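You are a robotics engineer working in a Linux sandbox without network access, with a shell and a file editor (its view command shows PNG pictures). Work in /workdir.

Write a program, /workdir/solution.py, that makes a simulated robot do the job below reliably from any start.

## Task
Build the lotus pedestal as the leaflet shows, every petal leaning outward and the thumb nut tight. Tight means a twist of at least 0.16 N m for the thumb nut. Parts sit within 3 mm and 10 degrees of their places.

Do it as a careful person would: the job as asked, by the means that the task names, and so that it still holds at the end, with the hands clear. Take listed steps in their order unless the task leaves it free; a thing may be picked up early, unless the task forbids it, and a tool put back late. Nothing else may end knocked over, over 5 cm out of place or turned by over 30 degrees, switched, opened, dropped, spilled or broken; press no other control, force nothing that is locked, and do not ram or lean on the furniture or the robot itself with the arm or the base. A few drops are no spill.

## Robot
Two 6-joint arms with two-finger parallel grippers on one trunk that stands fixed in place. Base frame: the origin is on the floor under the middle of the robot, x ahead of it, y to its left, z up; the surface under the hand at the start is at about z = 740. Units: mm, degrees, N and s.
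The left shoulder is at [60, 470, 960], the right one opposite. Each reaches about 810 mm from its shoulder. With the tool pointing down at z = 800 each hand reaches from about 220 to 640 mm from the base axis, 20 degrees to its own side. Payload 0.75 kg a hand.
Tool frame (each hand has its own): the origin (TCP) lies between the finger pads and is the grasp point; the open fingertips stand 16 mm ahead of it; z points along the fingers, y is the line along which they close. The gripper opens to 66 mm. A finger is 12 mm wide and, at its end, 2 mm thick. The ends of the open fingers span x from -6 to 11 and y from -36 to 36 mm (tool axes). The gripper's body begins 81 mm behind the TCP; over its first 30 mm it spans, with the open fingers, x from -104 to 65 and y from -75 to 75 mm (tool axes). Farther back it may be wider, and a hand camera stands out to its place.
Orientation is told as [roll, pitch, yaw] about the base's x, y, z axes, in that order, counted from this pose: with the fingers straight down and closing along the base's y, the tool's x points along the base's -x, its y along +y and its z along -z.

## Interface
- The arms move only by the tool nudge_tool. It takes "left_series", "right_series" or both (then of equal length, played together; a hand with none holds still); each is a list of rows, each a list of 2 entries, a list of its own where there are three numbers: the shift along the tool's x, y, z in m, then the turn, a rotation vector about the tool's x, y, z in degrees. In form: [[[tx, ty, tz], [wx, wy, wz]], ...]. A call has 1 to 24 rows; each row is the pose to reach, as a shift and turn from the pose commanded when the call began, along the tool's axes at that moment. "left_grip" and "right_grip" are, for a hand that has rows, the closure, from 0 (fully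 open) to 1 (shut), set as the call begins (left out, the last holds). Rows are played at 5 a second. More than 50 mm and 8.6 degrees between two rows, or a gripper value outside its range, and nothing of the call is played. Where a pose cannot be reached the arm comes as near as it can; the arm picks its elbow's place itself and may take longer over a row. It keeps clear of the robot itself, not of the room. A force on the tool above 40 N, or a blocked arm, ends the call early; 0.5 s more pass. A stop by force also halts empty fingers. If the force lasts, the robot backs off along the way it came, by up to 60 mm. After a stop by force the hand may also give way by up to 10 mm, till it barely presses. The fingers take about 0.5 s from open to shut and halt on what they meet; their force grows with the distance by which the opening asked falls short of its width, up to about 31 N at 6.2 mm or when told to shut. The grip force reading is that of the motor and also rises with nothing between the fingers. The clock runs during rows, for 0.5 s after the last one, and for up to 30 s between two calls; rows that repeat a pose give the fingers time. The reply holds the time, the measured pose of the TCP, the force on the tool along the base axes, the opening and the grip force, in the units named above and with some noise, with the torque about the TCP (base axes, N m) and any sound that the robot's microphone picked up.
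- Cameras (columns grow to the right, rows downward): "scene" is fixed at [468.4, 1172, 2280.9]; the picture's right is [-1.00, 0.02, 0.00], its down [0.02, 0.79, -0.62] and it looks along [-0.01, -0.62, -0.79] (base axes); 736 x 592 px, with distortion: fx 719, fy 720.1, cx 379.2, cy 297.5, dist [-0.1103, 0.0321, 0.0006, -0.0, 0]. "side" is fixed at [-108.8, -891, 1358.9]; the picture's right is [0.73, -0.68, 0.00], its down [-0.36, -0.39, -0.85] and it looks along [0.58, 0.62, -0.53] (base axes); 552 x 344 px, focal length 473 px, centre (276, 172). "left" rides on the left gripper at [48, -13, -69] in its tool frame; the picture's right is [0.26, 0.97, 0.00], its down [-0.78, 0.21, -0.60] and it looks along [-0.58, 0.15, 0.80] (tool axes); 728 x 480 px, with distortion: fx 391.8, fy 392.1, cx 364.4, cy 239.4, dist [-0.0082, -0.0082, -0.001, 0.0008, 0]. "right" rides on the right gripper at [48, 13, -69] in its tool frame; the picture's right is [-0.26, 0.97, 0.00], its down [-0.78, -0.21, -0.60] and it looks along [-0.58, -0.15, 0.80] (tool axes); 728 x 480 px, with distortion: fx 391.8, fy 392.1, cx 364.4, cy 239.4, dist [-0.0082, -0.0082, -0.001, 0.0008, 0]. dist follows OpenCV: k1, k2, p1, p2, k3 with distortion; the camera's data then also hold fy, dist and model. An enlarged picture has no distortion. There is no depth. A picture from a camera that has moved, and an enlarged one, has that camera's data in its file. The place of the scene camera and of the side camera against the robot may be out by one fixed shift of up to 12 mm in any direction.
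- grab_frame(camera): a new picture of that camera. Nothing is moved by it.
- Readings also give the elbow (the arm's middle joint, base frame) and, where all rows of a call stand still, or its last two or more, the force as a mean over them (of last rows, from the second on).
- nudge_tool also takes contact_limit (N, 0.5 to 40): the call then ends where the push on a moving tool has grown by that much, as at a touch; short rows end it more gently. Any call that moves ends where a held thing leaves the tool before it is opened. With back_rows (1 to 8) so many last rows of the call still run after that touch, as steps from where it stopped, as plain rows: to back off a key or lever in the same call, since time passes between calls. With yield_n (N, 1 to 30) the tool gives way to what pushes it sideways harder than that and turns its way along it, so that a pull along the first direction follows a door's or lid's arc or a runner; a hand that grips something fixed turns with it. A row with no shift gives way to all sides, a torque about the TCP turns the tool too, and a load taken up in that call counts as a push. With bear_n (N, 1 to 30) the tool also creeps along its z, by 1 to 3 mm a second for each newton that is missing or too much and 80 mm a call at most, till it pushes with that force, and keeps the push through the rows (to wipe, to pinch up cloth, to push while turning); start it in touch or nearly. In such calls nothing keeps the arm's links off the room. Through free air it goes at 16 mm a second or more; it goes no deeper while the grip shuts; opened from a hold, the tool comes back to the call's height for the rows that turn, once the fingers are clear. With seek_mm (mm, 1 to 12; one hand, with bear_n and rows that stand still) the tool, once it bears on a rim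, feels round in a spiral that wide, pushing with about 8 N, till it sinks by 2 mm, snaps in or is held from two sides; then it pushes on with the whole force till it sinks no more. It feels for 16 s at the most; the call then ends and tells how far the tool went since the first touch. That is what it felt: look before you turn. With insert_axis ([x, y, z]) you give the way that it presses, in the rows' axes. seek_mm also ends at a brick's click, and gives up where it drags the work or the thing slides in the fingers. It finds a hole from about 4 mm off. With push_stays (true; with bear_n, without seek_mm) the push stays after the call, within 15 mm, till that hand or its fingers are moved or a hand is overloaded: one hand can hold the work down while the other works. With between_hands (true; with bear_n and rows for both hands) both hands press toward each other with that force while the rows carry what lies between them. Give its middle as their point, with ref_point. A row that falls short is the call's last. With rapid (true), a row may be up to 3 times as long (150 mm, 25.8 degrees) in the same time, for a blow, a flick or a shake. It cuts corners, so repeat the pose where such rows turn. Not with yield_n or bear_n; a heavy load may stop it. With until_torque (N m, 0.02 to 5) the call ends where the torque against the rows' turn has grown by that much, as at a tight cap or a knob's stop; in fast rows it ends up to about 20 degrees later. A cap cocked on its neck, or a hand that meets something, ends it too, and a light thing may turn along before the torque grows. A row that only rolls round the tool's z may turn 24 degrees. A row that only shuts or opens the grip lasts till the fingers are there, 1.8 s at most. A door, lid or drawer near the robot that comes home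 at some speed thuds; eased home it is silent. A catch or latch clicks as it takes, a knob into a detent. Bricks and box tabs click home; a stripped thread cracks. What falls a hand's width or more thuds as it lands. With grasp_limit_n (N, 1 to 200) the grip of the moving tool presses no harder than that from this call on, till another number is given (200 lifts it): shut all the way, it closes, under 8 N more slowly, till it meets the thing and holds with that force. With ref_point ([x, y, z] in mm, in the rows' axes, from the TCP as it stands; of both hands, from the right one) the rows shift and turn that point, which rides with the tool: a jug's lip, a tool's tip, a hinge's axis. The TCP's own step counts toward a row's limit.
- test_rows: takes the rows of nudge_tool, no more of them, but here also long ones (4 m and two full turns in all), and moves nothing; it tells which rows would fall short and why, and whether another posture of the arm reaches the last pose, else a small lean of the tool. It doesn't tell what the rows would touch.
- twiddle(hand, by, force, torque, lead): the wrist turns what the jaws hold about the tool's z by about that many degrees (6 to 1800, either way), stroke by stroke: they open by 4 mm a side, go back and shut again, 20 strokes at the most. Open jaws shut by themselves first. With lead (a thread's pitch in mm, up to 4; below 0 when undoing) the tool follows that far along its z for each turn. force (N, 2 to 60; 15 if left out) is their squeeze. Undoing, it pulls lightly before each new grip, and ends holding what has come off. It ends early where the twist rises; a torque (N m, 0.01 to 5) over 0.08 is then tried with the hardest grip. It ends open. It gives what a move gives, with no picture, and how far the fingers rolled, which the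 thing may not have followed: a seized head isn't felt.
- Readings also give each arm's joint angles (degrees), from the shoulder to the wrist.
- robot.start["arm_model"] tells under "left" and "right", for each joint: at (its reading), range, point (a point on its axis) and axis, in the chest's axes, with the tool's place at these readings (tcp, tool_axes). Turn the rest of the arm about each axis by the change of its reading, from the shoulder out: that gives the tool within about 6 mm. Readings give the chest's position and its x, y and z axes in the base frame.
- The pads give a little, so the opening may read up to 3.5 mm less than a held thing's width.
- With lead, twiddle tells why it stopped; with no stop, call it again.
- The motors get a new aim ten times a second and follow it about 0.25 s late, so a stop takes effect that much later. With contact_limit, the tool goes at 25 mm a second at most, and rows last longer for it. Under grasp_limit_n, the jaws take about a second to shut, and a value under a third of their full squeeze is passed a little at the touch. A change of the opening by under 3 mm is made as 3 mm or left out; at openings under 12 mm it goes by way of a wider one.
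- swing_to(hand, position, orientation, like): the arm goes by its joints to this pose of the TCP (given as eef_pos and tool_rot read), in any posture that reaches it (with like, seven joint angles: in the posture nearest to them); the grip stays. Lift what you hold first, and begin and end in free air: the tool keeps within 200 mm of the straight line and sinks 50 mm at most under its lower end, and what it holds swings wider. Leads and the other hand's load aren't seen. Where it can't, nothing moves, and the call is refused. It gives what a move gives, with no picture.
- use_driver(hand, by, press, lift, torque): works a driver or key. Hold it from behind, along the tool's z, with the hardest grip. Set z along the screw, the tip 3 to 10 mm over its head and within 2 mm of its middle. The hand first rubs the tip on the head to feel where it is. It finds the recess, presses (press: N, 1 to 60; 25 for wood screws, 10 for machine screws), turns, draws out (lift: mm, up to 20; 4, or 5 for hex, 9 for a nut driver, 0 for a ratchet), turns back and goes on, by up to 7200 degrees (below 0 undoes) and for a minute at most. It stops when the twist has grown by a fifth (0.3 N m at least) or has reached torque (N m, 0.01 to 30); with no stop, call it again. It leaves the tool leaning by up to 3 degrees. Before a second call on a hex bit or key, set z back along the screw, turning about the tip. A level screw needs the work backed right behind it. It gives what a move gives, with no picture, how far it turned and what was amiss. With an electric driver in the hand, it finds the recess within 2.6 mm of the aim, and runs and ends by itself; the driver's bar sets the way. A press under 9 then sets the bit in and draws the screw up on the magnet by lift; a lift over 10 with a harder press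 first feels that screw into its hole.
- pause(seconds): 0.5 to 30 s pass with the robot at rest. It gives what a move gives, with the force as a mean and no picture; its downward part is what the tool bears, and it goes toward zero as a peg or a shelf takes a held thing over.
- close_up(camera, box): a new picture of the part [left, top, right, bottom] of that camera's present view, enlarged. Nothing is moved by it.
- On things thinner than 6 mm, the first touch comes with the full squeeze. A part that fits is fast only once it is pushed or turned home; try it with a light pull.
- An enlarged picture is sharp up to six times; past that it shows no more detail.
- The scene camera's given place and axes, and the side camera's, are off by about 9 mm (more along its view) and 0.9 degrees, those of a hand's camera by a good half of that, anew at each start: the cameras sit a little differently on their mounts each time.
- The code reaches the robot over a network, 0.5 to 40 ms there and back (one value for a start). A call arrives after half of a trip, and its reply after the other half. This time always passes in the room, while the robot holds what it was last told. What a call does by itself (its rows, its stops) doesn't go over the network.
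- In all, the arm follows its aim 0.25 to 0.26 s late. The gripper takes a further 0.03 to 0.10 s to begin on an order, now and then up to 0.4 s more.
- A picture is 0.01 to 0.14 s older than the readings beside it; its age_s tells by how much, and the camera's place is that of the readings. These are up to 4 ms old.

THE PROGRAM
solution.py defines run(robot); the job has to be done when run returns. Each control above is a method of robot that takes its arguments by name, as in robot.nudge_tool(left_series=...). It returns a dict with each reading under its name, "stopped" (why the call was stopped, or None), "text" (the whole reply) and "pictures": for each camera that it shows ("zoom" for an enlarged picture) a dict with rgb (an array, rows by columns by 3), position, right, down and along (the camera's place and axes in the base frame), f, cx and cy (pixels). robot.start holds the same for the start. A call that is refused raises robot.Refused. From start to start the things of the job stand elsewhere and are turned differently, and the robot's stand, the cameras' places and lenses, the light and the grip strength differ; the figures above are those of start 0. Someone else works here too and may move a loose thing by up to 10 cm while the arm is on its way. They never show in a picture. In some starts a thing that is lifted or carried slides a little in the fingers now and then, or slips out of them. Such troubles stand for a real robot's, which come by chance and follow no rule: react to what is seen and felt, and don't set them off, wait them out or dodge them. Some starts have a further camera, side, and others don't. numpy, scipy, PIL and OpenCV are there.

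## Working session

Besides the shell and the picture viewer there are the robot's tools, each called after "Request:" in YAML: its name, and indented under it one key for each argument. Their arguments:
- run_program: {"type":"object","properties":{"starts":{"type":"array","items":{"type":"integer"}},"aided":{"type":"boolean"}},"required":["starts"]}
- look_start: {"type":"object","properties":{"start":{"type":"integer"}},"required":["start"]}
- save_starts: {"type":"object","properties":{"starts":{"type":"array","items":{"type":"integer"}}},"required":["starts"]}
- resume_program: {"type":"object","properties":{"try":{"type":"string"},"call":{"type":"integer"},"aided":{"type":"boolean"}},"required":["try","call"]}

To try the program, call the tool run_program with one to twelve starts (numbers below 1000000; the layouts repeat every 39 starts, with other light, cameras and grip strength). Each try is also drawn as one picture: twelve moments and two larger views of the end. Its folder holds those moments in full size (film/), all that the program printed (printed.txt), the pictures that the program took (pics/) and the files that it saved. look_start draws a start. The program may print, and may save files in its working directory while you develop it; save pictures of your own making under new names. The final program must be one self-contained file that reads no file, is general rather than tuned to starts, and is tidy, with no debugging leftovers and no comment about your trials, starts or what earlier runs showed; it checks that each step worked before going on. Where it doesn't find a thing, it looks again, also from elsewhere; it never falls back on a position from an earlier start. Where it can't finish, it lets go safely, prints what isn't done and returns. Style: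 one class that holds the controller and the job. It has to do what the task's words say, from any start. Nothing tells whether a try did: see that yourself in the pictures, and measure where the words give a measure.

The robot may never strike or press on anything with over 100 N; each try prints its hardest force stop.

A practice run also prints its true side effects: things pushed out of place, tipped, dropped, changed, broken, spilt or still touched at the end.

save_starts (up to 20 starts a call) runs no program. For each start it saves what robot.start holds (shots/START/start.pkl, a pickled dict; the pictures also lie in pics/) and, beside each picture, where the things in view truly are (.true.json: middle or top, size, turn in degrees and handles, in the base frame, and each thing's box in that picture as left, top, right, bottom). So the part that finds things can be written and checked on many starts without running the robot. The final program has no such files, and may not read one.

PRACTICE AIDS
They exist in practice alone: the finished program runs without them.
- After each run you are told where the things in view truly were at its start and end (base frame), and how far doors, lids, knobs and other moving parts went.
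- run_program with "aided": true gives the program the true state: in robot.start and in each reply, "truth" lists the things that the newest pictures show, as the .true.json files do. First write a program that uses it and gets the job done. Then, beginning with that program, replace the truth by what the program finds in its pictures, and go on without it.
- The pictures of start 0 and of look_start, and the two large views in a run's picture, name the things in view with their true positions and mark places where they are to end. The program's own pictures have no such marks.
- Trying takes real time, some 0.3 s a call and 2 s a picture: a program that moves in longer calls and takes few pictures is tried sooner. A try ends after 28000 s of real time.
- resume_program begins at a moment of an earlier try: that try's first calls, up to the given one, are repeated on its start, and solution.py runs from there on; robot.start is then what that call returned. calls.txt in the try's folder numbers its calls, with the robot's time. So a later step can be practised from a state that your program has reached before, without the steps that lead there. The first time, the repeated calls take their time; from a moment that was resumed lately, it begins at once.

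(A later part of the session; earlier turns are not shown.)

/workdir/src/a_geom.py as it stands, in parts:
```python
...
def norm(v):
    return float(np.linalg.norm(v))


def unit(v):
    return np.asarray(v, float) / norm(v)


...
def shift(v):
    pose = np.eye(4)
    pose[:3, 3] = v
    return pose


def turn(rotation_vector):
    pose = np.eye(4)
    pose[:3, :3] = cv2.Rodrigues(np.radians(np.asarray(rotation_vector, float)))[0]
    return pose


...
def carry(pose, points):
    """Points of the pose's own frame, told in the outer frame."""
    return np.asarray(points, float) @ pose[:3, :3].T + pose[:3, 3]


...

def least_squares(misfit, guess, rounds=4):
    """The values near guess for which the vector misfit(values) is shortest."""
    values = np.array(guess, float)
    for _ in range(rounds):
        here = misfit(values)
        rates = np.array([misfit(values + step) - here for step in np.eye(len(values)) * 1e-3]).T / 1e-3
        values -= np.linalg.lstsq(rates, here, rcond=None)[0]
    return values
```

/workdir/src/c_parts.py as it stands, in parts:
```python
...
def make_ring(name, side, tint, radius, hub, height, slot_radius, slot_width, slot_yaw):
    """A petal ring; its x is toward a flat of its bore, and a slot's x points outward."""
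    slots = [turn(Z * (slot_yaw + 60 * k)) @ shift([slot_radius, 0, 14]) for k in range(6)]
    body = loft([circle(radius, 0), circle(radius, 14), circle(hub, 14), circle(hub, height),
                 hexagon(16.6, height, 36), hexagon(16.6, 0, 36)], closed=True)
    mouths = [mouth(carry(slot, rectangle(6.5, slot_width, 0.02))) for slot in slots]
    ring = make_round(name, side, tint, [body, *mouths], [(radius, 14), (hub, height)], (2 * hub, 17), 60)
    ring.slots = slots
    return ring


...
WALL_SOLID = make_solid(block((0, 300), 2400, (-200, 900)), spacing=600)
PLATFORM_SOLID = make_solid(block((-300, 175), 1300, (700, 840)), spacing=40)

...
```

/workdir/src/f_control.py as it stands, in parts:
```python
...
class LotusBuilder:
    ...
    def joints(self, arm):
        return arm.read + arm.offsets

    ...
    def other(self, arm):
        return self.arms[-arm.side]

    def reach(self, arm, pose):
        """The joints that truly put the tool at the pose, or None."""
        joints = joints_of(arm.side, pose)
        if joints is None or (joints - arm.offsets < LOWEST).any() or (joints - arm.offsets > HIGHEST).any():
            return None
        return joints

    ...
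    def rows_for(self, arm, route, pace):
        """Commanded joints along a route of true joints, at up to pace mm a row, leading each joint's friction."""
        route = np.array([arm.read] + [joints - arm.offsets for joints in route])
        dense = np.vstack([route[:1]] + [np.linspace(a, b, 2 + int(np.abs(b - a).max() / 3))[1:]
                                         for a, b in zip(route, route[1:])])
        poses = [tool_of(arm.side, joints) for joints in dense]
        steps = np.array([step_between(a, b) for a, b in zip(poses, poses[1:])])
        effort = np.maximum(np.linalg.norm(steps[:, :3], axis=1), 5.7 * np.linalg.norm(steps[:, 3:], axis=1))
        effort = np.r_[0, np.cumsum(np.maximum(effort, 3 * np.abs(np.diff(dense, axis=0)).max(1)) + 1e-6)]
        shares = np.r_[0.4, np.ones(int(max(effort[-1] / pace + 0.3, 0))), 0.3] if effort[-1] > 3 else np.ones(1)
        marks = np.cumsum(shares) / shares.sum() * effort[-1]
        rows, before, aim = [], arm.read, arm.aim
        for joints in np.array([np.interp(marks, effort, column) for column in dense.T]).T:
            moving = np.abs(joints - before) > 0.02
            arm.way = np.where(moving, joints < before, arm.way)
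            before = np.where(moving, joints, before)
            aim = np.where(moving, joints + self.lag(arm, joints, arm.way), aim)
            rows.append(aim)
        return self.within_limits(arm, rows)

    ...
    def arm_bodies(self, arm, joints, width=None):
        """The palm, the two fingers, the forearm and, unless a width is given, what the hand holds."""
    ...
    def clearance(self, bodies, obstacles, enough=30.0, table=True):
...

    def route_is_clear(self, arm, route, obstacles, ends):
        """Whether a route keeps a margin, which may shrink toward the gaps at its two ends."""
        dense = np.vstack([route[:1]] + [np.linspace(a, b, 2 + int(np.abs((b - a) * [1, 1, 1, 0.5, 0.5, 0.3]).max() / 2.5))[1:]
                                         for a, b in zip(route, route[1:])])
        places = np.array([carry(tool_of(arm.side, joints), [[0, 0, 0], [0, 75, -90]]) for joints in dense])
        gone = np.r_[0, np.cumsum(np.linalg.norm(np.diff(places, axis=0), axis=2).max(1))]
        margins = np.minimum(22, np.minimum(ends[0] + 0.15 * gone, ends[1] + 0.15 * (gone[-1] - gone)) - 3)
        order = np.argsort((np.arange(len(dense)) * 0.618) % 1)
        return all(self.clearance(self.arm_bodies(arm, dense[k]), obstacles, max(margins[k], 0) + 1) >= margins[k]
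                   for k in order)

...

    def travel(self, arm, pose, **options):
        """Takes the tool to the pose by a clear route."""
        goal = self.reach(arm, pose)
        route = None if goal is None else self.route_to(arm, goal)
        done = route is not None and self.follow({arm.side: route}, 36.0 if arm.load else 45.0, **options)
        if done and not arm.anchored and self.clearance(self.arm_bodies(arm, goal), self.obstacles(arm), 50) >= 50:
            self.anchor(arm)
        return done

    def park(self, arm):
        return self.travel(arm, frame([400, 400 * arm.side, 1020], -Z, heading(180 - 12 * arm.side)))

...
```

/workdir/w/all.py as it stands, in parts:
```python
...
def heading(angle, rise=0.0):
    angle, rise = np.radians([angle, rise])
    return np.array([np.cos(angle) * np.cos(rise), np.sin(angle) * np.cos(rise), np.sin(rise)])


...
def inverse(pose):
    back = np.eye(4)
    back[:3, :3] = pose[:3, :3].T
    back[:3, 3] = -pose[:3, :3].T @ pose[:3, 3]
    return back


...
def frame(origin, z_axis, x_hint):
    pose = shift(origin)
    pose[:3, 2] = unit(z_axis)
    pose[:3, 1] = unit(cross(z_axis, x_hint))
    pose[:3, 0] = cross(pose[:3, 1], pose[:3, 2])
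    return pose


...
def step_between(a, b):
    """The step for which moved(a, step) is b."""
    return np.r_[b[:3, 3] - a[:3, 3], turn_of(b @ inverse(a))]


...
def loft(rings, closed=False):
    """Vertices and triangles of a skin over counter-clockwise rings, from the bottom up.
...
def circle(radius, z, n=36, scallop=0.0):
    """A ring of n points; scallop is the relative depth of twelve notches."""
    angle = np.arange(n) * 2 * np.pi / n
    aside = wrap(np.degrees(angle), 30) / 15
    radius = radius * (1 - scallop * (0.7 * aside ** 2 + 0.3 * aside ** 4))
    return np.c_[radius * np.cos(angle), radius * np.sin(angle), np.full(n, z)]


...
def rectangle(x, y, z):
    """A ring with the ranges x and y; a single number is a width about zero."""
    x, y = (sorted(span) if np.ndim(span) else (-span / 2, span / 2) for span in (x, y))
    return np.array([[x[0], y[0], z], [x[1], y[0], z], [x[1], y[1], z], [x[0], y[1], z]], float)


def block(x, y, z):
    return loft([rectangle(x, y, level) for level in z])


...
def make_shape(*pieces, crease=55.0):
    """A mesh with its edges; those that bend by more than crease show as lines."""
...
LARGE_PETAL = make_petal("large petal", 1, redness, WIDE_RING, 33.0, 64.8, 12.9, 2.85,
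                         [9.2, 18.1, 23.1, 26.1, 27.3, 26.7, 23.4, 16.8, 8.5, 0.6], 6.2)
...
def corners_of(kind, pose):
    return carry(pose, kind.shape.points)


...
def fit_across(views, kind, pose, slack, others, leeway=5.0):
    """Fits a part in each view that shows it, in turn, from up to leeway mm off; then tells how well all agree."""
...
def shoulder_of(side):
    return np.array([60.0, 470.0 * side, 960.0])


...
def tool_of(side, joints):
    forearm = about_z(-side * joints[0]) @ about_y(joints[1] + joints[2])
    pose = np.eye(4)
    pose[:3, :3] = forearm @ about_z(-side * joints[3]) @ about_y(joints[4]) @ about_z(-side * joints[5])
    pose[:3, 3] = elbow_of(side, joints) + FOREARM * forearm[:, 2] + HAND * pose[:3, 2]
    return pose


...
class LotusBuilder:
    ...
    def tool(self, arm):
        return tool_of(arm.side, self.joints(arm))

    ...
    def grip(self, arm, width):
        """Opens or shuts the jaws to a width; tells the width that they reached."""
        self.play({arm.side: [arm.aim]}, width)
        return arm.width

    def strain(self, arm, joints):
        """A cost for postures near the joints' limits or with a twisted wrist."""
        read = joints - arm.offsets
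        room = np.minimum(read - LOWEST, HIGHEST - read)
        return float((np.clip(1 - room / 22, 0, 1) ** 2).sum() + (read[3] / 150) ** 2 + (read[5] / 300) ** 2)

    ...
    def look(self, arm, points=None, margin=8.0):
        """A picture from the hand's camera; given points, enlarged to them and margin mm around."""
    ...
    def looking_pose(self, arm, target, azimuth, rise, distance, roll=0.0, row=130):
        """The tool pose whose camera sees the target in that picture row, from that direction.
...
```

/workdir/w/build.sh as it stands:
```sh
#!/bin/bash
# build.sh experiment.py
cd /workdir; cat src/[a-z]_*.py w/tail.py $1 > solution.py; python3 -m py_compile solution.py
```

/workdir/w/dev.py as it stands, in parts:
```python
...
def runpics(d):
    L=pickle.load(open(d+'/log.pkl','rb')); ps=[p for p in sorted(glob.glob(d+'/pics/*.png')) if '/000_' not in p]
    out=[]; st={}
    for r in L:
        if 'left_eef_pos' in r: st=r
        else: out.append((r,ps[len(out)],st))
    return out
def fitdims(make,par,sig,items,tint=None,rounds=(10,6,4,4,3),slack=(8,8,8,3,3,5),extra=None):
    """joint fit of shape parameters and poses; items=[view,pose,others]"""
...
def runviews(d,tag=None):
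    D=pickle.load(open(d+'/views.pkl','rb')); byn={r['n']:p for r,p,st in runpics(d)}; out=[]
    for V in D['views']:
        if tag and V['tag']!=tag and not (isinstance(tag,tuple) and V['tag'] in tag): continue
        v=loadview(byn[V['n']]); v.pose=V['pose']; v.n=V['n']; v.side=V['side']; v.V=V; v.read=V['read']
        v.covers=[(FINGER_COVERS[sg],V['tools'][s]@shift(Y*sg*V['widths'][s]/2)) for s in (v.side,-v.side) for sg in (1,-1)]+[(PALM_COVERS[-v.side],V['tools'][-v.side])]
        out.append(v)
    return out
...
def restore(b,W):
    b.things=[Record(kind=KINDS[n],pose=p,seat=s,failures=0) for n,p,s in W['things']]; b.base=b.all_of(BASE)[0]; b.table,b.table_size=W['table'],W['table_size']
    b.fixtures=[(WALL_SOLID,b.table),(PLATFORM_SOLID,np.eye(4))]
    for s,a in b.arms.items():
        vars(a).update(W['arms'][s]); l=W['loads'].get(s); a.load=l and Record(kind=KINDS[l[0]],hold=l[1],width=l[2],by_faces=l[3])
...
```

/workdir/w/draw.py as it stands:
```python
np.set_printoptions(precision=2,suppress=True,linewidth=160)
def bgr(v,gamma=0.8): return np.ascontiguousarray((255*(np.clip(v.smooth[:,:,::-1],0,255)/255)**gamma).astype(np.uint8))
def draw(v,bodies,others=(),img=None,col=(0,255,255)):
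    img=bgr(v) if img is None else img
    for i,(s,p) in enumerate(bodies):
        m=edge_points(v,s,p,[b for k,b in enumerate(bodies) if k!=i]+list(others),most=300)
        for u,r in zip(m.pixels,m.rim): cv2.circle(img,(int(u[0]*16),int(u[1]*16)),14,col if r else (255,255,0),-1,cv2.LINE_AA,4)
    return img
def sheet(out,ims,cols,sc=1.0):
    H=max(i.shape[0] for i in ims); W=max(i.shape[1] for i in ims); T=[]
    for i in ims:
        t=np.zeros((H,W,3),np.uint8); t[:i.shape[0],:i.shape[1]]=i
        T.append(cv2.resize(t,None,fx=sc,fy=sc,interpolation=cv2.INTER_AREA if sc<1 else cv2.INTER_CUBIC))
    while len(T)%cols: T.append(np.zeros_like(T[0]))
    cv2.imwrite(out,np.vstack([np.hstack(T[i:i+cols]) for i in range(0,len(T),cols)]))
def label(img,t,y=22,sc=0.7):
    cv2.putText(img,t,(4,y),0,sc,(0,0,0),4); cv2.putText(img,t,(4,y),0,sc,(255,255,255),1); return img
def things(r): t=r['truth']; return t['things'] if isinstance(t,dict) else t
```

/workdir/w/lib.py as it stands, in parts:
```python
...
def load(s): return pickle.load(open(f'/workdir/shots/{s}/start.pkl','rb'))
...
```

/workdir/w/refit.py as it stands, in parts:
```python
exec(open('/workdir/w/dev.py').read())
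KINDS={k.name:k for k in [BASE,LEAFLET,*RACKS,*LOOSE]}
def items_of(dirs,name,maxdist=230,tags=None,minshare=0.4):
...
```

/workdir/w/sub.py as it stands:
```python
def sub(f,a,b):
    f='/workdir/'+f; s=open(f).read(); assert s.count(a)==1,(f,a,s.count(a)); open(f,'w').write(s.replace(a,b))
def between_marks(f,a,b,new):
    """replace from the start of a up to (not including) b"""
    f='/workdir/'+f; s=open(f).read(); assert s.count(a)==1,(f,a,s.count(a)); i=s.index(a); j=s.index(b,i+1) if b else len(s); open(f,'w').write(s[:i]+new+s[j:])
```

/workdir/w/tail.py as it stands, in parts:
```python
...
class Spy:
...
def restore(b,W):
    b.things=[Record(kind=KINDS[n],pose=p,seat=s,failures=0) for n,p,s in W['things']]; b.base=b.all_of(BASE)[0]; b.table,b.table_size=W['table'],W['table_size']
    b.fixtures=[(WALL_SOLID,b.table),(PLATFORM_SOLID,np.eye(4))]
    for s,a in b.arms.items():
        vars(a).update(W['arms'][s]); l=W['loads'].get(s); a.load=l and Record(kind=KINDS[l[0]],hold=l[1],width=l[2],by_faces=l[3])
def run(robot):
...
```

View /tmp/m.png

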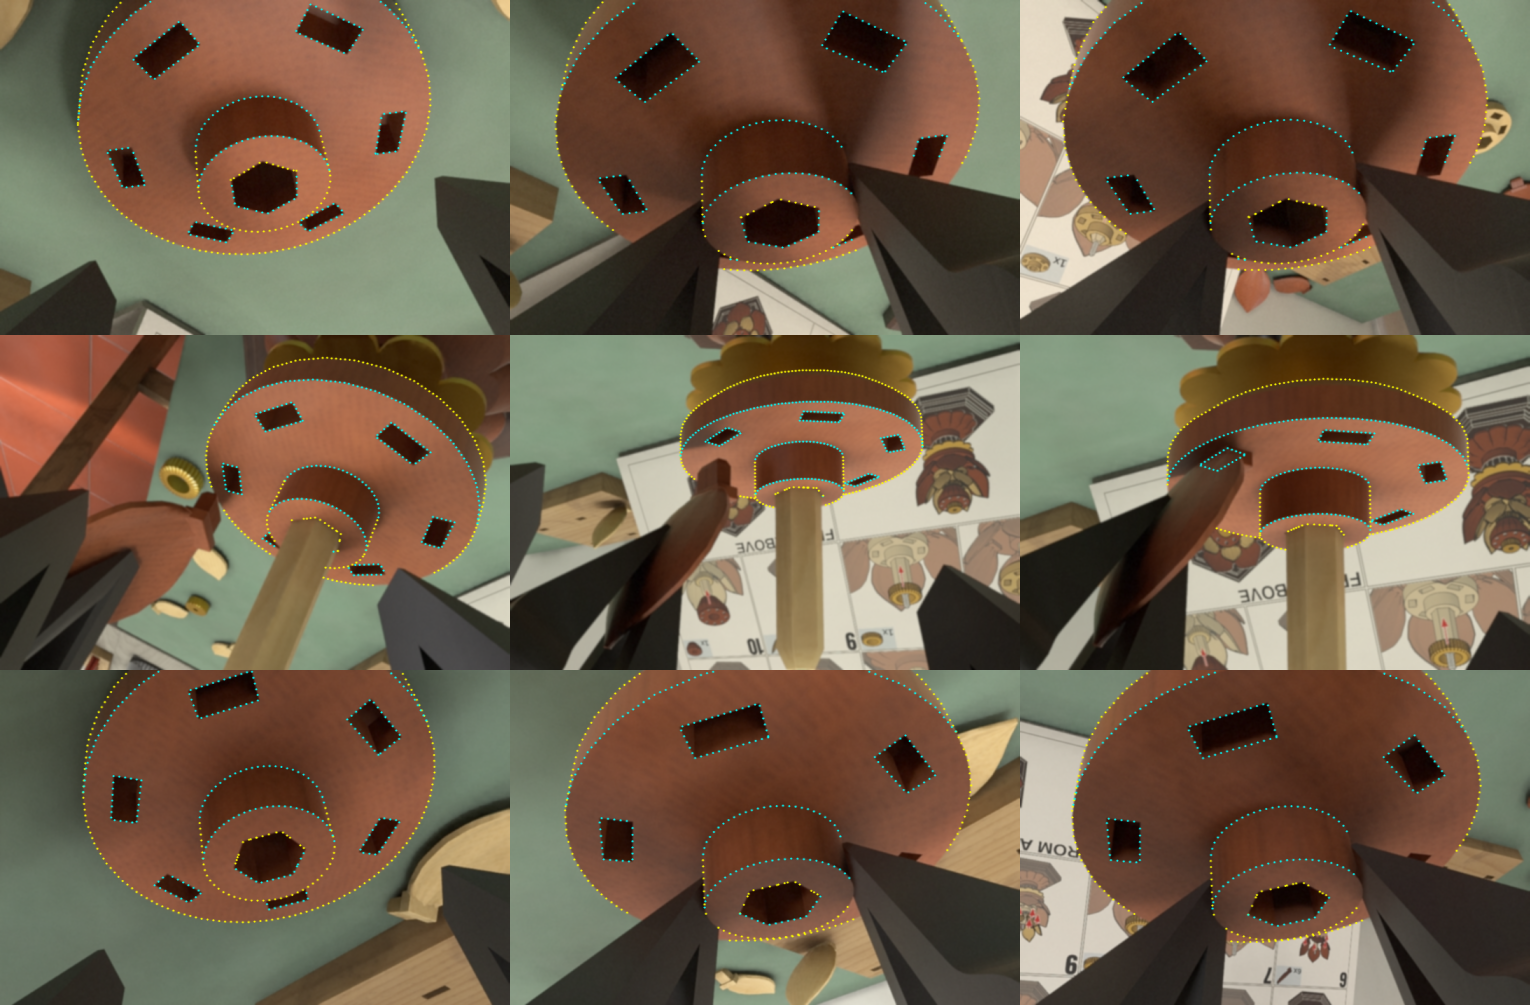

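```bash
cd /workdir; cat > /tmp/e.py <<'EOF'
exec(open('/workdir/w/sub.py').read())
sub('src/c_parts.py','body = loft([circle(radius, 0), circle(radius, 14),','body = loft([circle(radius - 6, 0), circle(radius, 5), circle(radius, 14),')
sub('src/c_parts.py','circle(hub, 14), circle(hub, height),\n                 hexagon','circle(hub, 14),\n                 circle(hub, height), hexagon')
sub('src/c_parts.py','block((-300, 175), 1300, (700, 840))','block((-300, 163), 1220, (700, 850))')
between_marks('src/f_control.py','    def route_is_clear(','    def travel(','''    def route_is_clear(self, arm, route, obstacles, ends, margin):
        """Whether a route keeps a margin, which may shrink toward the gaps at its two ends."""
        dense = subdivided(route, np.array([2.5, 2.5, 2.5, 5, 5, 8]))
        places = np.array([carry(tool_of(arm.side, joints), [[0, 0, 0], [0, 75, -90]]) for joints in dense])
        gone = np.r_[0, np.cumsum(np.linalg.norm(np.diff(places, axis=0), axis=2).max(1))] * margin / 150
        margins = np.minimum(margin, np.minimum(ends[0] + gone, ends[1] + gone[-1] - gone) - 3)
        order = np.argsort((np.arange(len(dense)) * 0.618) % 1)
        return all(self.clearance(self.arm_bodies(arm, dense[k]), obstacles, max(margins[k], 0) + 1) >= margins[k]
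                   for k in order)

    def route_to(self, arm, goal):
        """A clear route of joints to the goal: direct, or by way of higher poses. None if there is none."""
        start, obstacles = self.joints(arm), self.obstacles(arm)
        ends = [self.clearance(self.arm_bodies(arm, joints), obstacles) for joints in (start, goal)]
        if ends[1] < 3:
            return None

        def exits(joints):
            pose = tool_of(arm.side, joints)
            toward = unit((shoulder_of(arm.side) - pose[:3, 3]) * [1, 1, 0])
            ways = [-70 * pose[:3, 2], 60 * Z + 15 * toward, 140 * Z + 50 * toward, 230 * Z + 110 * toward,
                    110 * Z - 25 * toward, 70 * Z + 90 * arm.side * Y]
            found = [self.reach(arm, shift(way) @ pose) for way in ways]
            return [[]] + [[via] for via in found if via is not None and np.abs(via - joints).max() < 100]

        middles = [[], [np.r_[(start + goal)[0] / 2, -10, 95, (start + goal)[3] / 2, 70, (start + goal)[5] / 2]],
                   [np.r_[start[0], -10, 95, start[3:]], np.r_[goal[0], -10, 95, goal[3:]]]]
        routes = [np.array([start, *out, *middle, *into, goal])
                  for out in exits(start) for middle in middles for into in exits(goal)]
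        routes.sort(key=lambda route: np.abs(np.diff(route, axis=0) * [5, 5, 5, 3, 3, 3]).max(1).sum() + 5 * len(route))
        return next((route[1:] for margin in (22, 10) for route in routes
                     if self.route_is_clear(arm, route, obstacles, ends, margin)), None)

''')
sub('src/f_control.py','''        dense = np.vstack([route[:1]] + [np.linspace(a, b, 2 + int(np.abs(b - a).max() / 3))[1:]
                                         for a, b in zip(route, route[1:])])
''','''        dense = subdivided(route, 3)
''')
sub('src/a_geom.py','def least_squares(','''def subdivided(route, step):
    """The route, with as many points between its own that none lies more than step from the next."""
    parts = [np.linspace(a, b, 2 + int(np.abs((b - a) / step).max()))[1:] for a, b in zip(route, route[1:])]
    return np.vstack([route[:1], *parts])


def least_squares(''')
sub('src/f_control.py','    def park(self, arm):','''    def bring(self, arm, pose, **options):
        """Travels to the pose; if need be, the other hand makes way first."""
        return self.travel(arm, pose, **options) or self.park(self.other(arm)) and self.travel(arm, pose, **options)

    def park(self, arm):''')
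EOF
python3 /tmp/e.py; cat w/m_petal2.py | head -20
cat >> w/refit.py <<'EOF'
def petal_mesh(p,tenon):
    lean,length,offset,keel,z0,hol,flk,sw,sd,th,tw,td,ch,rim=p[:14]; hw=p[14:24]; ks=np.r_[p[24:28],1,p[28:32],0]
    stations=np.array([-0.02,0.1,0.2,0.31,0.42,0.54,0.66,0.78,0.89,1.0])*length
    depths=rim+keel*ks
    blade=shift(Z*z0)@turn(Y*lean)@shift([offset,0,stations[4]]); rings=[]
    for z,width,depth in zip(stations-stations[4],hw,depths):
        hollow,flank=hol*(depth-rim)-rim,depth-flk*(depth-rim)
        rings.append(carry(blade,[[-rim,width,z],[hollow,0,z],[-rim,-width,z],[rim,-width,z],[flank,-width/2,z],[depth,0,z],[flank,width/2,z],[rim,width,z]]))
    return make_shape(loft(rings),block(sd,sw,(0,z0)),loft([rectangle(td-2*ch,tw-2*ch,-th),rectangle(td,tw,-th+2*ch),rectangle(td,tw,0)]))
EOF
cat > /tmp/a.py <<'EOF'
exec(open('/workdir/w/refit.py').read())
it=items_of(['runs/013_start%d'%s for s in (0,1,2)],'large petal',230,('take','hand_over','insert'),0.3)[:24]; print(len(it))
make=lambda p:petal_mesh(p,12.9)
I=[list(x) for x in it]
par=np.r_[33,64.8,2.85,6.2,4.3,.35,.3,17.9,8.2,10.5,12.9,5.8,1.2,1.2,[9.2,18.1,23.1,26.1,27.3,26.7,23.4,16.8,8.5,0.6],.12,.62,.82,.95,.96,.82,.6,.32]
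sig=np.r_[2,2,1,1,1,.1,.1,1,1,1,.5,.5,.5,.4,[1]*10,[.1]*8]
par,sd,sup=fitdims(make,par,sig,I,tint=None,rounds=(14,10,6,4,4),slack=(3,3,3,3,3,3)); print(par,sd,sup)
sheet('/tmp/m.png',[draw(v,[(make(par),p)],o) for v,p,o in I[:12]],3,0.7)
EOF
python3 /tmp/a.py
```

```text
__name__='x'
exec(open('/workdir/w/m_petal.py').read())
out=pickle.load(open('/workdir/w/petal.pkl','rb')); ims=[]; rng=np.random.default_rng(0)
red=lambda c:np.clip((c[...,0]/(c[...,1]+5)-1.15)/0.25,0,1)
sig[10]=0.05; sig[31:]=0.5
for kind in P0:
    par=out[kind].copy(); par[10]=2.4
    par[0]={'large':33,'small':29.7}[kind]; par[2]=8.4; par[21:31]=[2,3.3,3.6,3.7,3.7,3.6,3.5,3.3,3.1,2.9]; par[31:]=3+np.array([1.5,4.5,6,6.8,7,6.6,5.6,4.3,2.8,.9])*(1 if kind=='large' else .8)
    S=petal(par); items=[]
    for r,p,st in runpics('/workdir/runs/009_start25'):
        if r.get('name')!=kind+' petal' or p[-12:-9] in('060','077'): continue
        v=loadview(p); P1,sc=v.slide(S,lying(S,r['thing']),22); f=v.fit(S,P1,[20,20,20,4,4,6],reaches=(30,16,8)); items.append([v,f.pose,()])
    if kind=='large':
      for r,p,st in runpics('/workdir/runs/007_start11'):
        if 'zoom' not in p: continue
        v=loadview(p); tool=shift(st['left_eef_pos'])@rpy(st['left_tool_rot']); best=None
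        for k in range(40):
            B=shift(Z*4)@turn(Y*35)@shift(Z*27)
            P=tool@shift([5,0,9])@turn(Z*180*(k%2))@frame([0,0,0],X,Z)
            P=moved(P,np.r_[v.pose[:3,2]*rng.uniform(-25,25),rng.normal(0,4,3)])@inverse(B)
18
[34.18 66.41  4.08  6.25  4.1   0.35  0.36 17.95  5.8  10.89 13.    3.79  1.29  0.02  9.14 17.79 23.04 26.3  27.34 27.   23.72 16.93  8.52  0.59  0.14  0.64
  0.8   0.95  0.96  0.82  0.6   0.32] [0.27 0.33 0.06 0.67 0.04 0.1  0.05 0.09 0.05 0.2  0.08 0.14 0.12 0.03 0.07 0.09 0.12 0.13 0.14 0.14 0.12 0.1  0.08 0.07 0.04 0.07 0.09 0.1  0.1  0.1  0.1
 0.1 ] [0.78 0.76 0.77 0.76 0.79 0.86 0.75 0.7  0.86 0.88 0.86 0.8  0.78 0.81 0.84 0.84 0.78 0.78]
```

View /tmp/m.png

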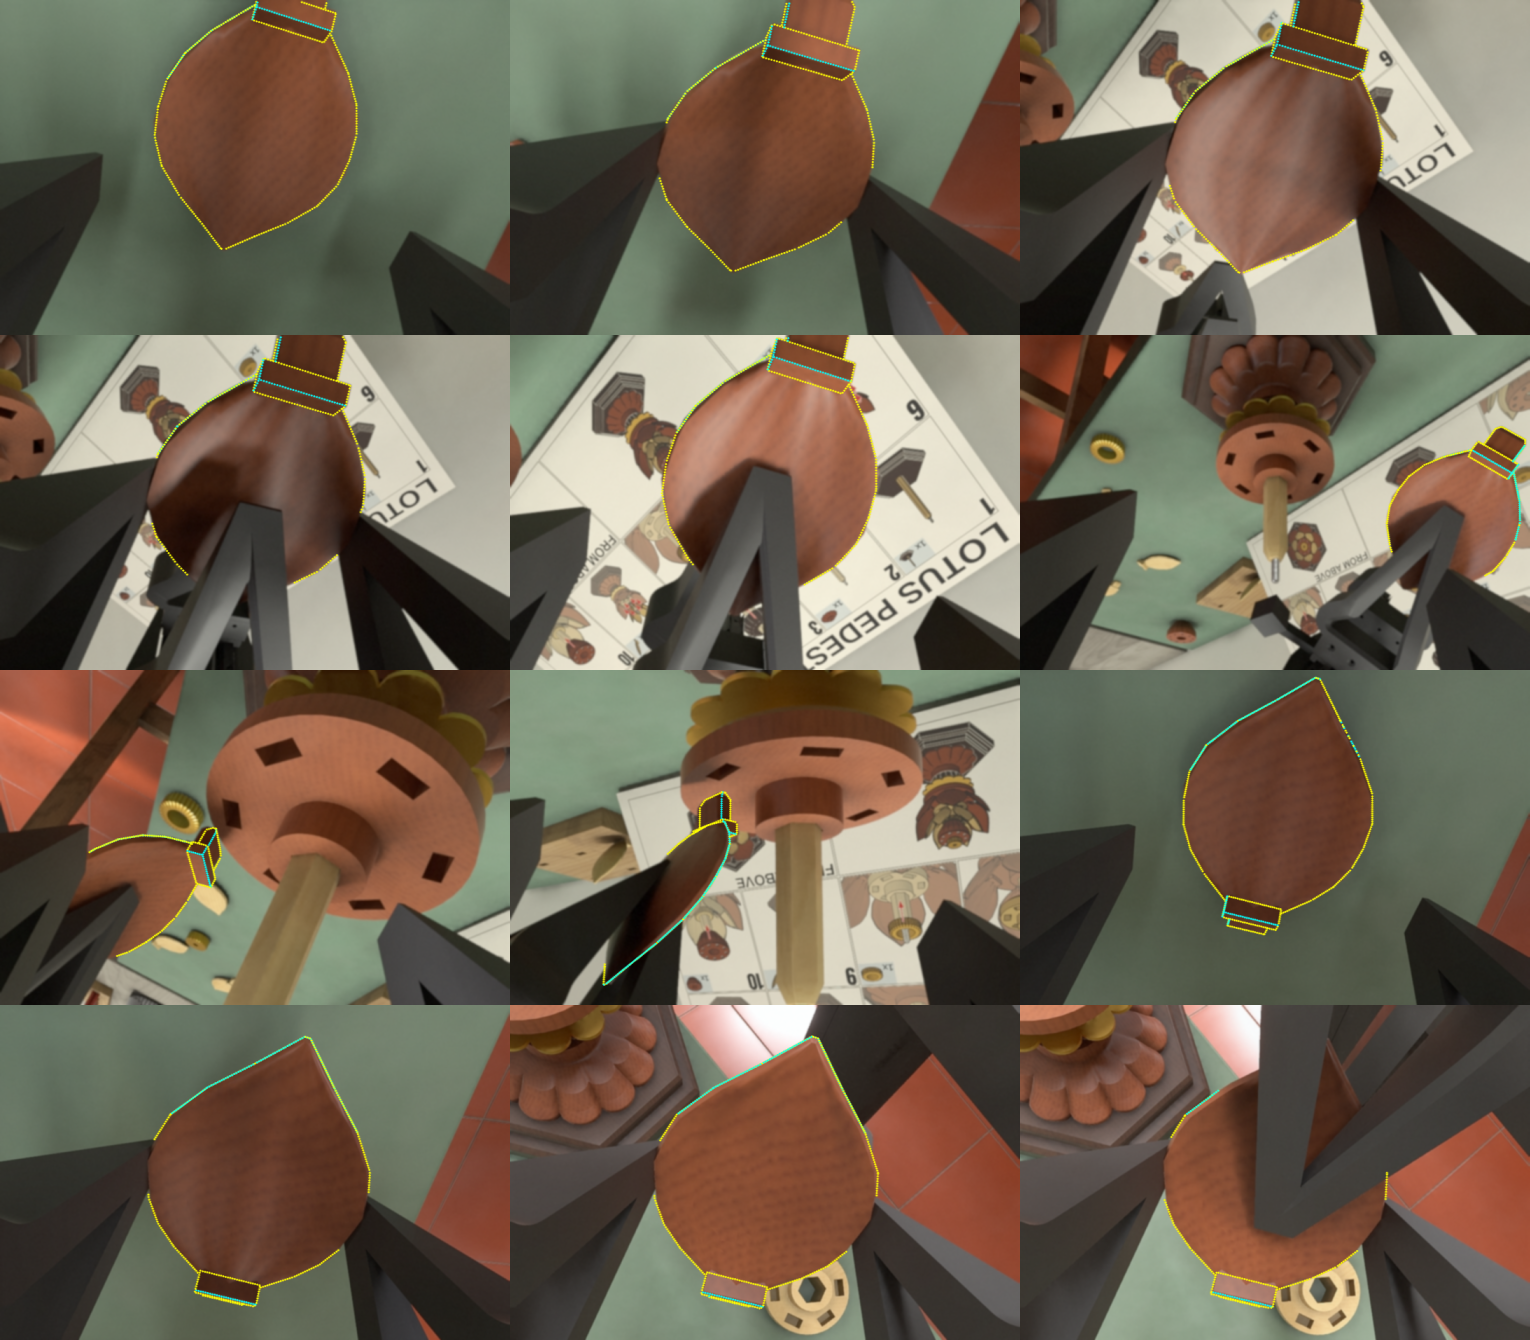

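```bash
cd /workdir; cat > w/x4.py <<'EOF'
def experiment(b):
    restore(b,pickle.load(open('/workdir/runs/013_start0/views.pkl','rb'))['checks'][210])
    R,L=b.arms[-1],b.arms[1]; kind=R.load.kind
    b.park(L)
    done=0
    for name,d in (('side',Y),('side2',-Y),('back',heading(0,-30)),('under',-Z),('b45',heading(50,-20)),('f45',heading(130,-10)),('u45',heading(90,-45)),('b-45',heading(-50,10)),('front',heading(180,0))):
        best=None
        for az,rise,roll,rl in np.ndindex(5,4,12,12):
            sight=heading(100+15*az,-5+20*rise); place=np.array([360,90,1030.])
            P=frame(place,sight,Z)@turn(Z*30*roll)@inverse(frame([0,0,0],d,[.3,.5,.8]))
            tp=P@inverse(R.load.hold); j=b.reach(R,tp)
            if j is None: continue
            lp=b.looking_pose(L,carry(P,[8,0,14]),100+15*az,-5+20*rise,175,30*rl-180,130); k=b.reach(L,lp)
            if k is None: continue
            c=b.strain(R,j)+b.strain(L,k)
            if (best is None or c<best[0]) and b.clearance(b.arm_bodies(L,k),b.arm_bodies(R,j)+b.obstacles())>15 and b.clearance(b.arm_bodies(R,j),b.obstacles())>15: best=c,tp,lp
        if best and b.bring(R,best[1]) and b.travel(L,best[2]):
            b.grip(L,66); STACKN.append(name); b.look(L,corners_of(kind,b.tool(R)@R.load.hold),6); STACKN.pop(); done+=1
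    print(done)
EOF
w/build.sh w/x4.py
```

```text
(no output)
```

Request:
resume_program:
  try: "runs/013_start0"
  call: 210
  aided: true

```text
start 0: the program crashed; ended at 299 s after 0 calls; force stops 0; side effects: lotus large is still touched; picture: runs/014_start0/film.png
truly, at the start (base frame, mm): pedestal base middle [421.0, -49.0, 844.0], turned 85.0 degrees; petal skirt middle [459.0, 117.0, 755.0], turned -80.0 degrees; ribbed bead middle [318.0, 150.0, 751.0], turned -112.0 degrees; flower plate middle [428.0, -215.0, 748.0], turned -106.0 degrees; wide petal ring middle [460.0, -337.0, 754.0], turned 94.0 degrees; narrow petal ring middle [389.0, 254.0, 753.0], turned 179.0 degrees; stamen collar middle [325.0, -241.0, 746.0], turned -163.0 degrees; seed pod middle [642.0, -602.0, 757.0], turned -84.0 degrees; large petal middle [717.0, 190.0, 746.0], turned -80.0 degrees; large petal middle [727.0, 291.0, 773.0], turned 22.0 degrees; large petal middle [385.0, 415.0, 746.0], turned 79.0 degrees; large petal middle [492.0, 269.0, 746.0], turned -12.0 degrees; large petal middle [720.0, 379.0, 746.0], turned -79.0 degrees; large petal middle [507.0, 475.0, 746.0], turned 54.0 degrees; small petal middle [597.0, -334.0, 777.0], turned -172.0 degrees; small petal middle [461.0, -551.0, 746.0], turned -101.0 degrees
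truly, at the end (base frame, mm): pedestal base middle [394.0, -60.0, 844.0], turned 85.0 degrees; petal skirt middle [395.0, -60.0, 781.0], turned -126.0 degrees; ribbed bead middle [395.0, -60.0, 807.0], turned 169.0 degrees; flower plate middle [395.0, -59.0, 826.0], turned -144.0 degrees; wide petal ring middle [394.0, -59.0, 849.0], turned 84.0 degrees; narrow petal ring middle [389.0, 254.0, 753.0], turned 179.0 degrees; stamen collar middle [325.0, -241.0, 746.0], turned -163.0 degrees; seed pod middle [642.0, -602.0, 757.0], turned -84.0 degrees; large petal middle [717.0, 190.0, 746.0], turned -80.0 degrees; large petal middle [727.0, 291.0, 773.0], turned 22.0 degrees; large petal middle [369.0, 81.0, 981.0], turned -34.0 degrees; large petal middle [492.0, 269.0, 746.0], turned -12.0 degrees; large petal middle [720.0, 379.0, 746.0], turned -79.0 degrees; large petal middle [507.0, 475.0, 746.0], turned 54.0 degrees; small petal middle [597.0, -334.0, 777.0], turned -172.0 degrees; small petal middle [461.0, -551.0, 746.0], turned -101.0 degrees
Traceback (most recent call last):
  File "solution.py", line 2166, in run
    SPY=Spy(robot); B=b=LotusBuilder(SPY)
                        ~~~~~~~~~~~~^^^^^
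  File "solution.py", line 856, in __init__
    learnt_lag=np.zeros((2, 6)), lens=robot.start["pictures"][name], load=None)
                                      ~~~~~~~~~~~~~~~~~~~~~~~^^^^^^
KeyError: 'left'
```

```bash
cd /workdir; python3 - <<'EOF'
exec(open('/workdir/w/sub.py').read())
sub('w/tail.py','''    SPY=Spy(robot); B=b''','''    SPY=Spy(robot)
    if 'arm_model' not in robot.start or robot.start.get('time_s',1)>0:
        SPY.start=SPY.last=dict(robot.pause(seconds=0.5)); SPY.start['pictures']={c:pickle.load(open('/workdir/shots/0/start.pkl','rb'))['pictures'][c] for c in('left','right')}
    B=b''')
sub('w/tail.py','''        vars(a).update(W['arms'][s]); l=''','''        vars(a).update({k:v for k,v in W['arms'][s].items() if k not in('read','width')}); l=''')
EOF
w/build.sh w/x4.py
```

```text
(no output)
```

Request:
resume_program:
  try: "runs/013_start0"
  call: 210
  aided: true

```text
start 0: the program ran to its end; ended at 401 s after 46 calls; force stops 0; side effects: lotus large is still touched; lotus large does not stay where it was left; picture: runs/015_start0/film.png
truly, at the start (base frame, mm): pedestal base middle [421.0, -49.0, 844.0], turned 85.0 degrees; petal skirt middle [459.0, 117.0, 755.0], turned -80.0 degrees; ribbed bead middle [318.0, 150.0, 751.0], turned -112.0 degrees; flower plate middle [428.0, -215.0, 748.0], turned -106.0 degrees; wide petal ring middle [460.0, -337.0, 754.0], turned 94.0 degrees; narrow petal ring middle [389.0, 254.0, 753.0], turned 179.0 degrees; stamen collar middle [325.0, -241.0, 746.0], turned -163.0 degrees; seed pod middle [642.0, -602.0, 757.0], turned -84.0 degrees; large petal middle [717.0, 190.0, 746.0], turned -80.0 degrees; large petal middle [727.0, 291.0, 773.0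], turned 22.0 degrees; large petal middle [385.0, 415.0, 746.0], turned 79.0 degrees; large petal middle [492.0, 269.0, 746.0], turned -12.0 degrees; large petal middle [720.0, 379.0, 746.0], turned -79.0 degrees; large petal middle [507.0, 475.0, 746.0], turned 54.0 degrees; small petal middle [597.0, -334.0, 777.0], turned -172.0 degrees; small petal middle [461.0, -551.0, 746.0], turned -101.0 degrees
truly, at the end (base frame, mm): pedestal base middle [394.0, -60.0, 844.0], turned 85.0 degrees; petal skirt middle [395.0, -60.0, 781.0], turned -126.0 degrees; ribbed bead middle [395.0, -60.0, 807.0], turned 169.0 degrees; flower plate middle [395.0, -59.0, 826.0], turned -144.0 degrees; wide petal ring middle [394.0, -59.0, 849.0], turned 84.0 degrees; narrow petal ring middle [389.0, 254.0, 753.0], turned 179.0 degrees; stamen collar middle [325.0, -241.0, 746.0], turned -163.0 degrees; seed pod middle [642.0, -602.0, 757.0], turned -84.0 degrees; large petal middle [717.0, 190.0, 746.0], turned -80.0 degrees; large petal middle [727.0, 291.0, 773.0], turned 22.0 degrees; large petal middle [366.0, 69.0, 1046.0], turned -65.0 degrees; large petal middle [492.0, 269.0, 746.0], turned -12.0 degrees; large petal middle [720.0, 379.0, 746.0], turned -79.0 degrees; large petal middle [507.0, 475.0, 746.0], turned 54.0 degrees; small petal middle [597.0, -334.0, 777.0], turned -172.0 degrees; small petal middle [461.0, -551.0, 746.0], turned -101.0 degrees
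9
built 4 calls 45 sim 400.5 real 156 cpu 5
```

```bash
cd /workdir; cat > /tmp/a.py <<'EOF'
exec(open('/workdir/w/refit.py').read())
V=runviews('runs/015_start0'); ims=[]
for v in V:
    W=v.V['world']; P=v.V['tools'][-1]@W['loads'][-1][1]
    f=fit_across([v],LARGE_PETAL,P,[3,3,3,2,2,2],[])
    print(v.V['tag'],round(f.support,2),step_between(P,f.pose))
    ims.append(label(draw(v,[(LARGE_PETAL.shape,f.pose)],img=bgr(v,0.55)),v.V['tag']))
sheet('/tmp/m.png',ims,3,0.85)
EOF
python3 /tmp/a.py
```

```text
side 0.06 [0. 0. 0. 0. 0. 0.]
side2 0.11 [0. 0. 0. 0. 0. 0.]
back 0.06 [0. 0. 0. 0. 0. 0.]
under 0.07 [0. 0. 0. 0. 0. 0.]
b45 0.15 [0. 0. 0. 0. 0. 0.]
f45 0.13 [0. 0. 0. 0. 0. 0.]
u45 0.11 [0. 0. 0. 0. 0. 0.]
b-45 0.07 [0. 0. 0. 0. 0. 0.]
front 0.11 [0. 0. 0. 0. 0. 0.]
```

View /tmp/m.png

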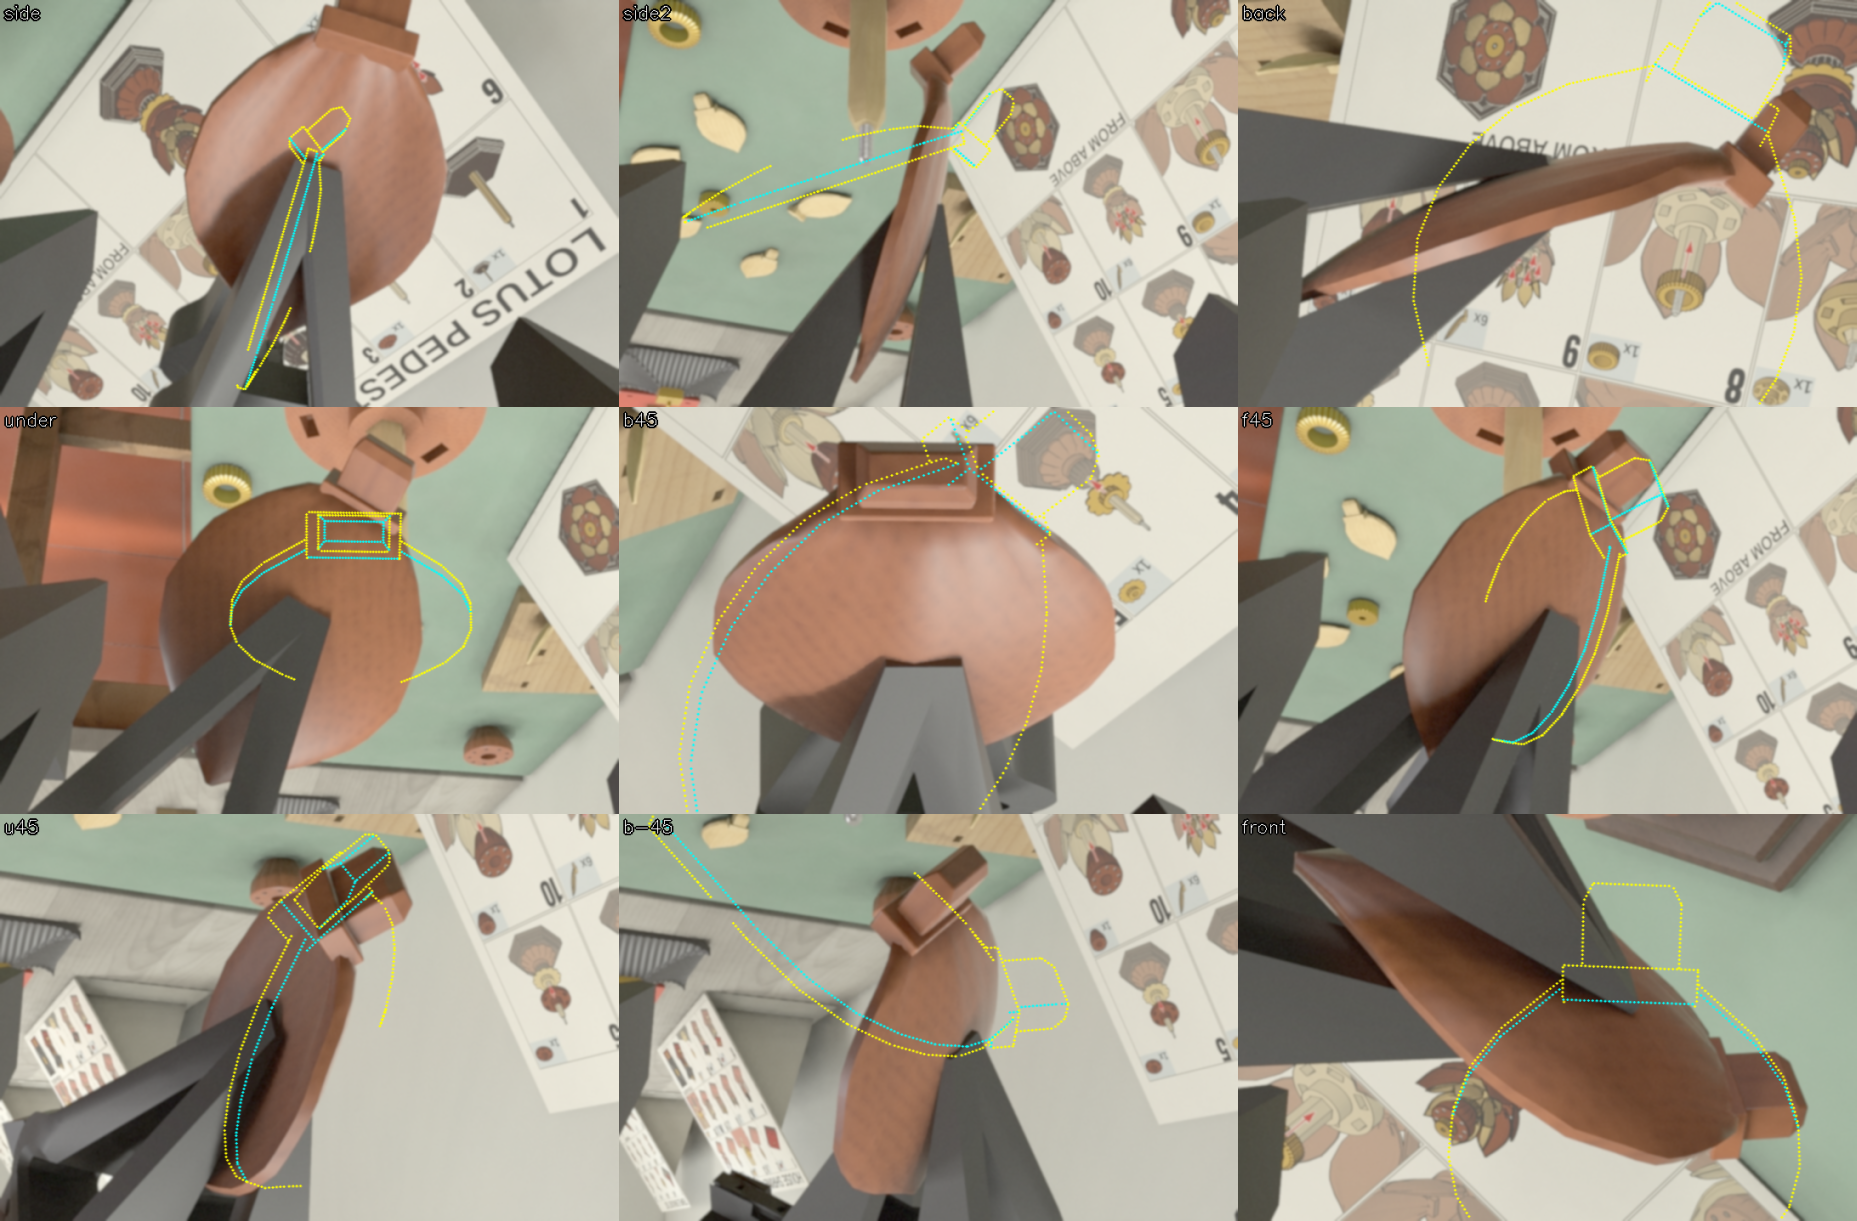

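```bash
cd /workdir; python3 - <<'EOF'
exec(open('/workdir/w/sub.py').read())
sub('w/dev.py','''    out=[]; st={}
''','''    out=[]; st={}; ps=ps[len(ps)-sum('left_eef_pos' not in r for r in L):]
''')
EOF
cat > /tmp/a.py <<'EOF'
exec(open('/workdir/w/refit.py').read())
V=runviews('runs/015_start0'); ims=[]
for v in V:
    W=v.V['world']; P=v.V['tools'][-1]@W['loads'][-1][1]
    f=fit_across([v],LARGE_PETAL,P,[3,3,3,2,2,2],[])
    print(v.V['tag'],round(f.support,2),step_between(P,f.pose))
    ims.append(label(draw(v,[(LARGE_PETAL.shape,f.pose)],img=bgr(v,0.55)),v.V['tag']))
sheet('/tmp/m.png',ims[:2]+ims[3:4]+ims[6:7],2,1.2)
EOF
python3 /tmp/a.py
```

```text
side 0.66 [-2.91  0.09 -1.47  0.42  0.53  1.61]
side2 0.69 [ 0.55  0.13 -1.35  2.12  1.04  0.48]
back 0.78 [-3.91  0.46 -0.85 -0.54 -0.23 -0.69]
under 0.64 [-0.54 -0.45 -3.17 -1.02  0.39 -0.95]
b45 0.6 [-4.47  1.27 -0.27  0.59 -0.59  0.32]
f45 0.82 [-3.84  0.59 -0.09 -1.29 -0.3   0.89]
u45 0.69 [-3.45 -0.3  -0.63 -1.53  0.36  0.41]
b-45 0.59 [-0.11 -0.06 -3.27  3.04  1.3   0.1 ]
front 0.71 [-0.32  0.64 -0.05  0.59  0.73  0.14]
```

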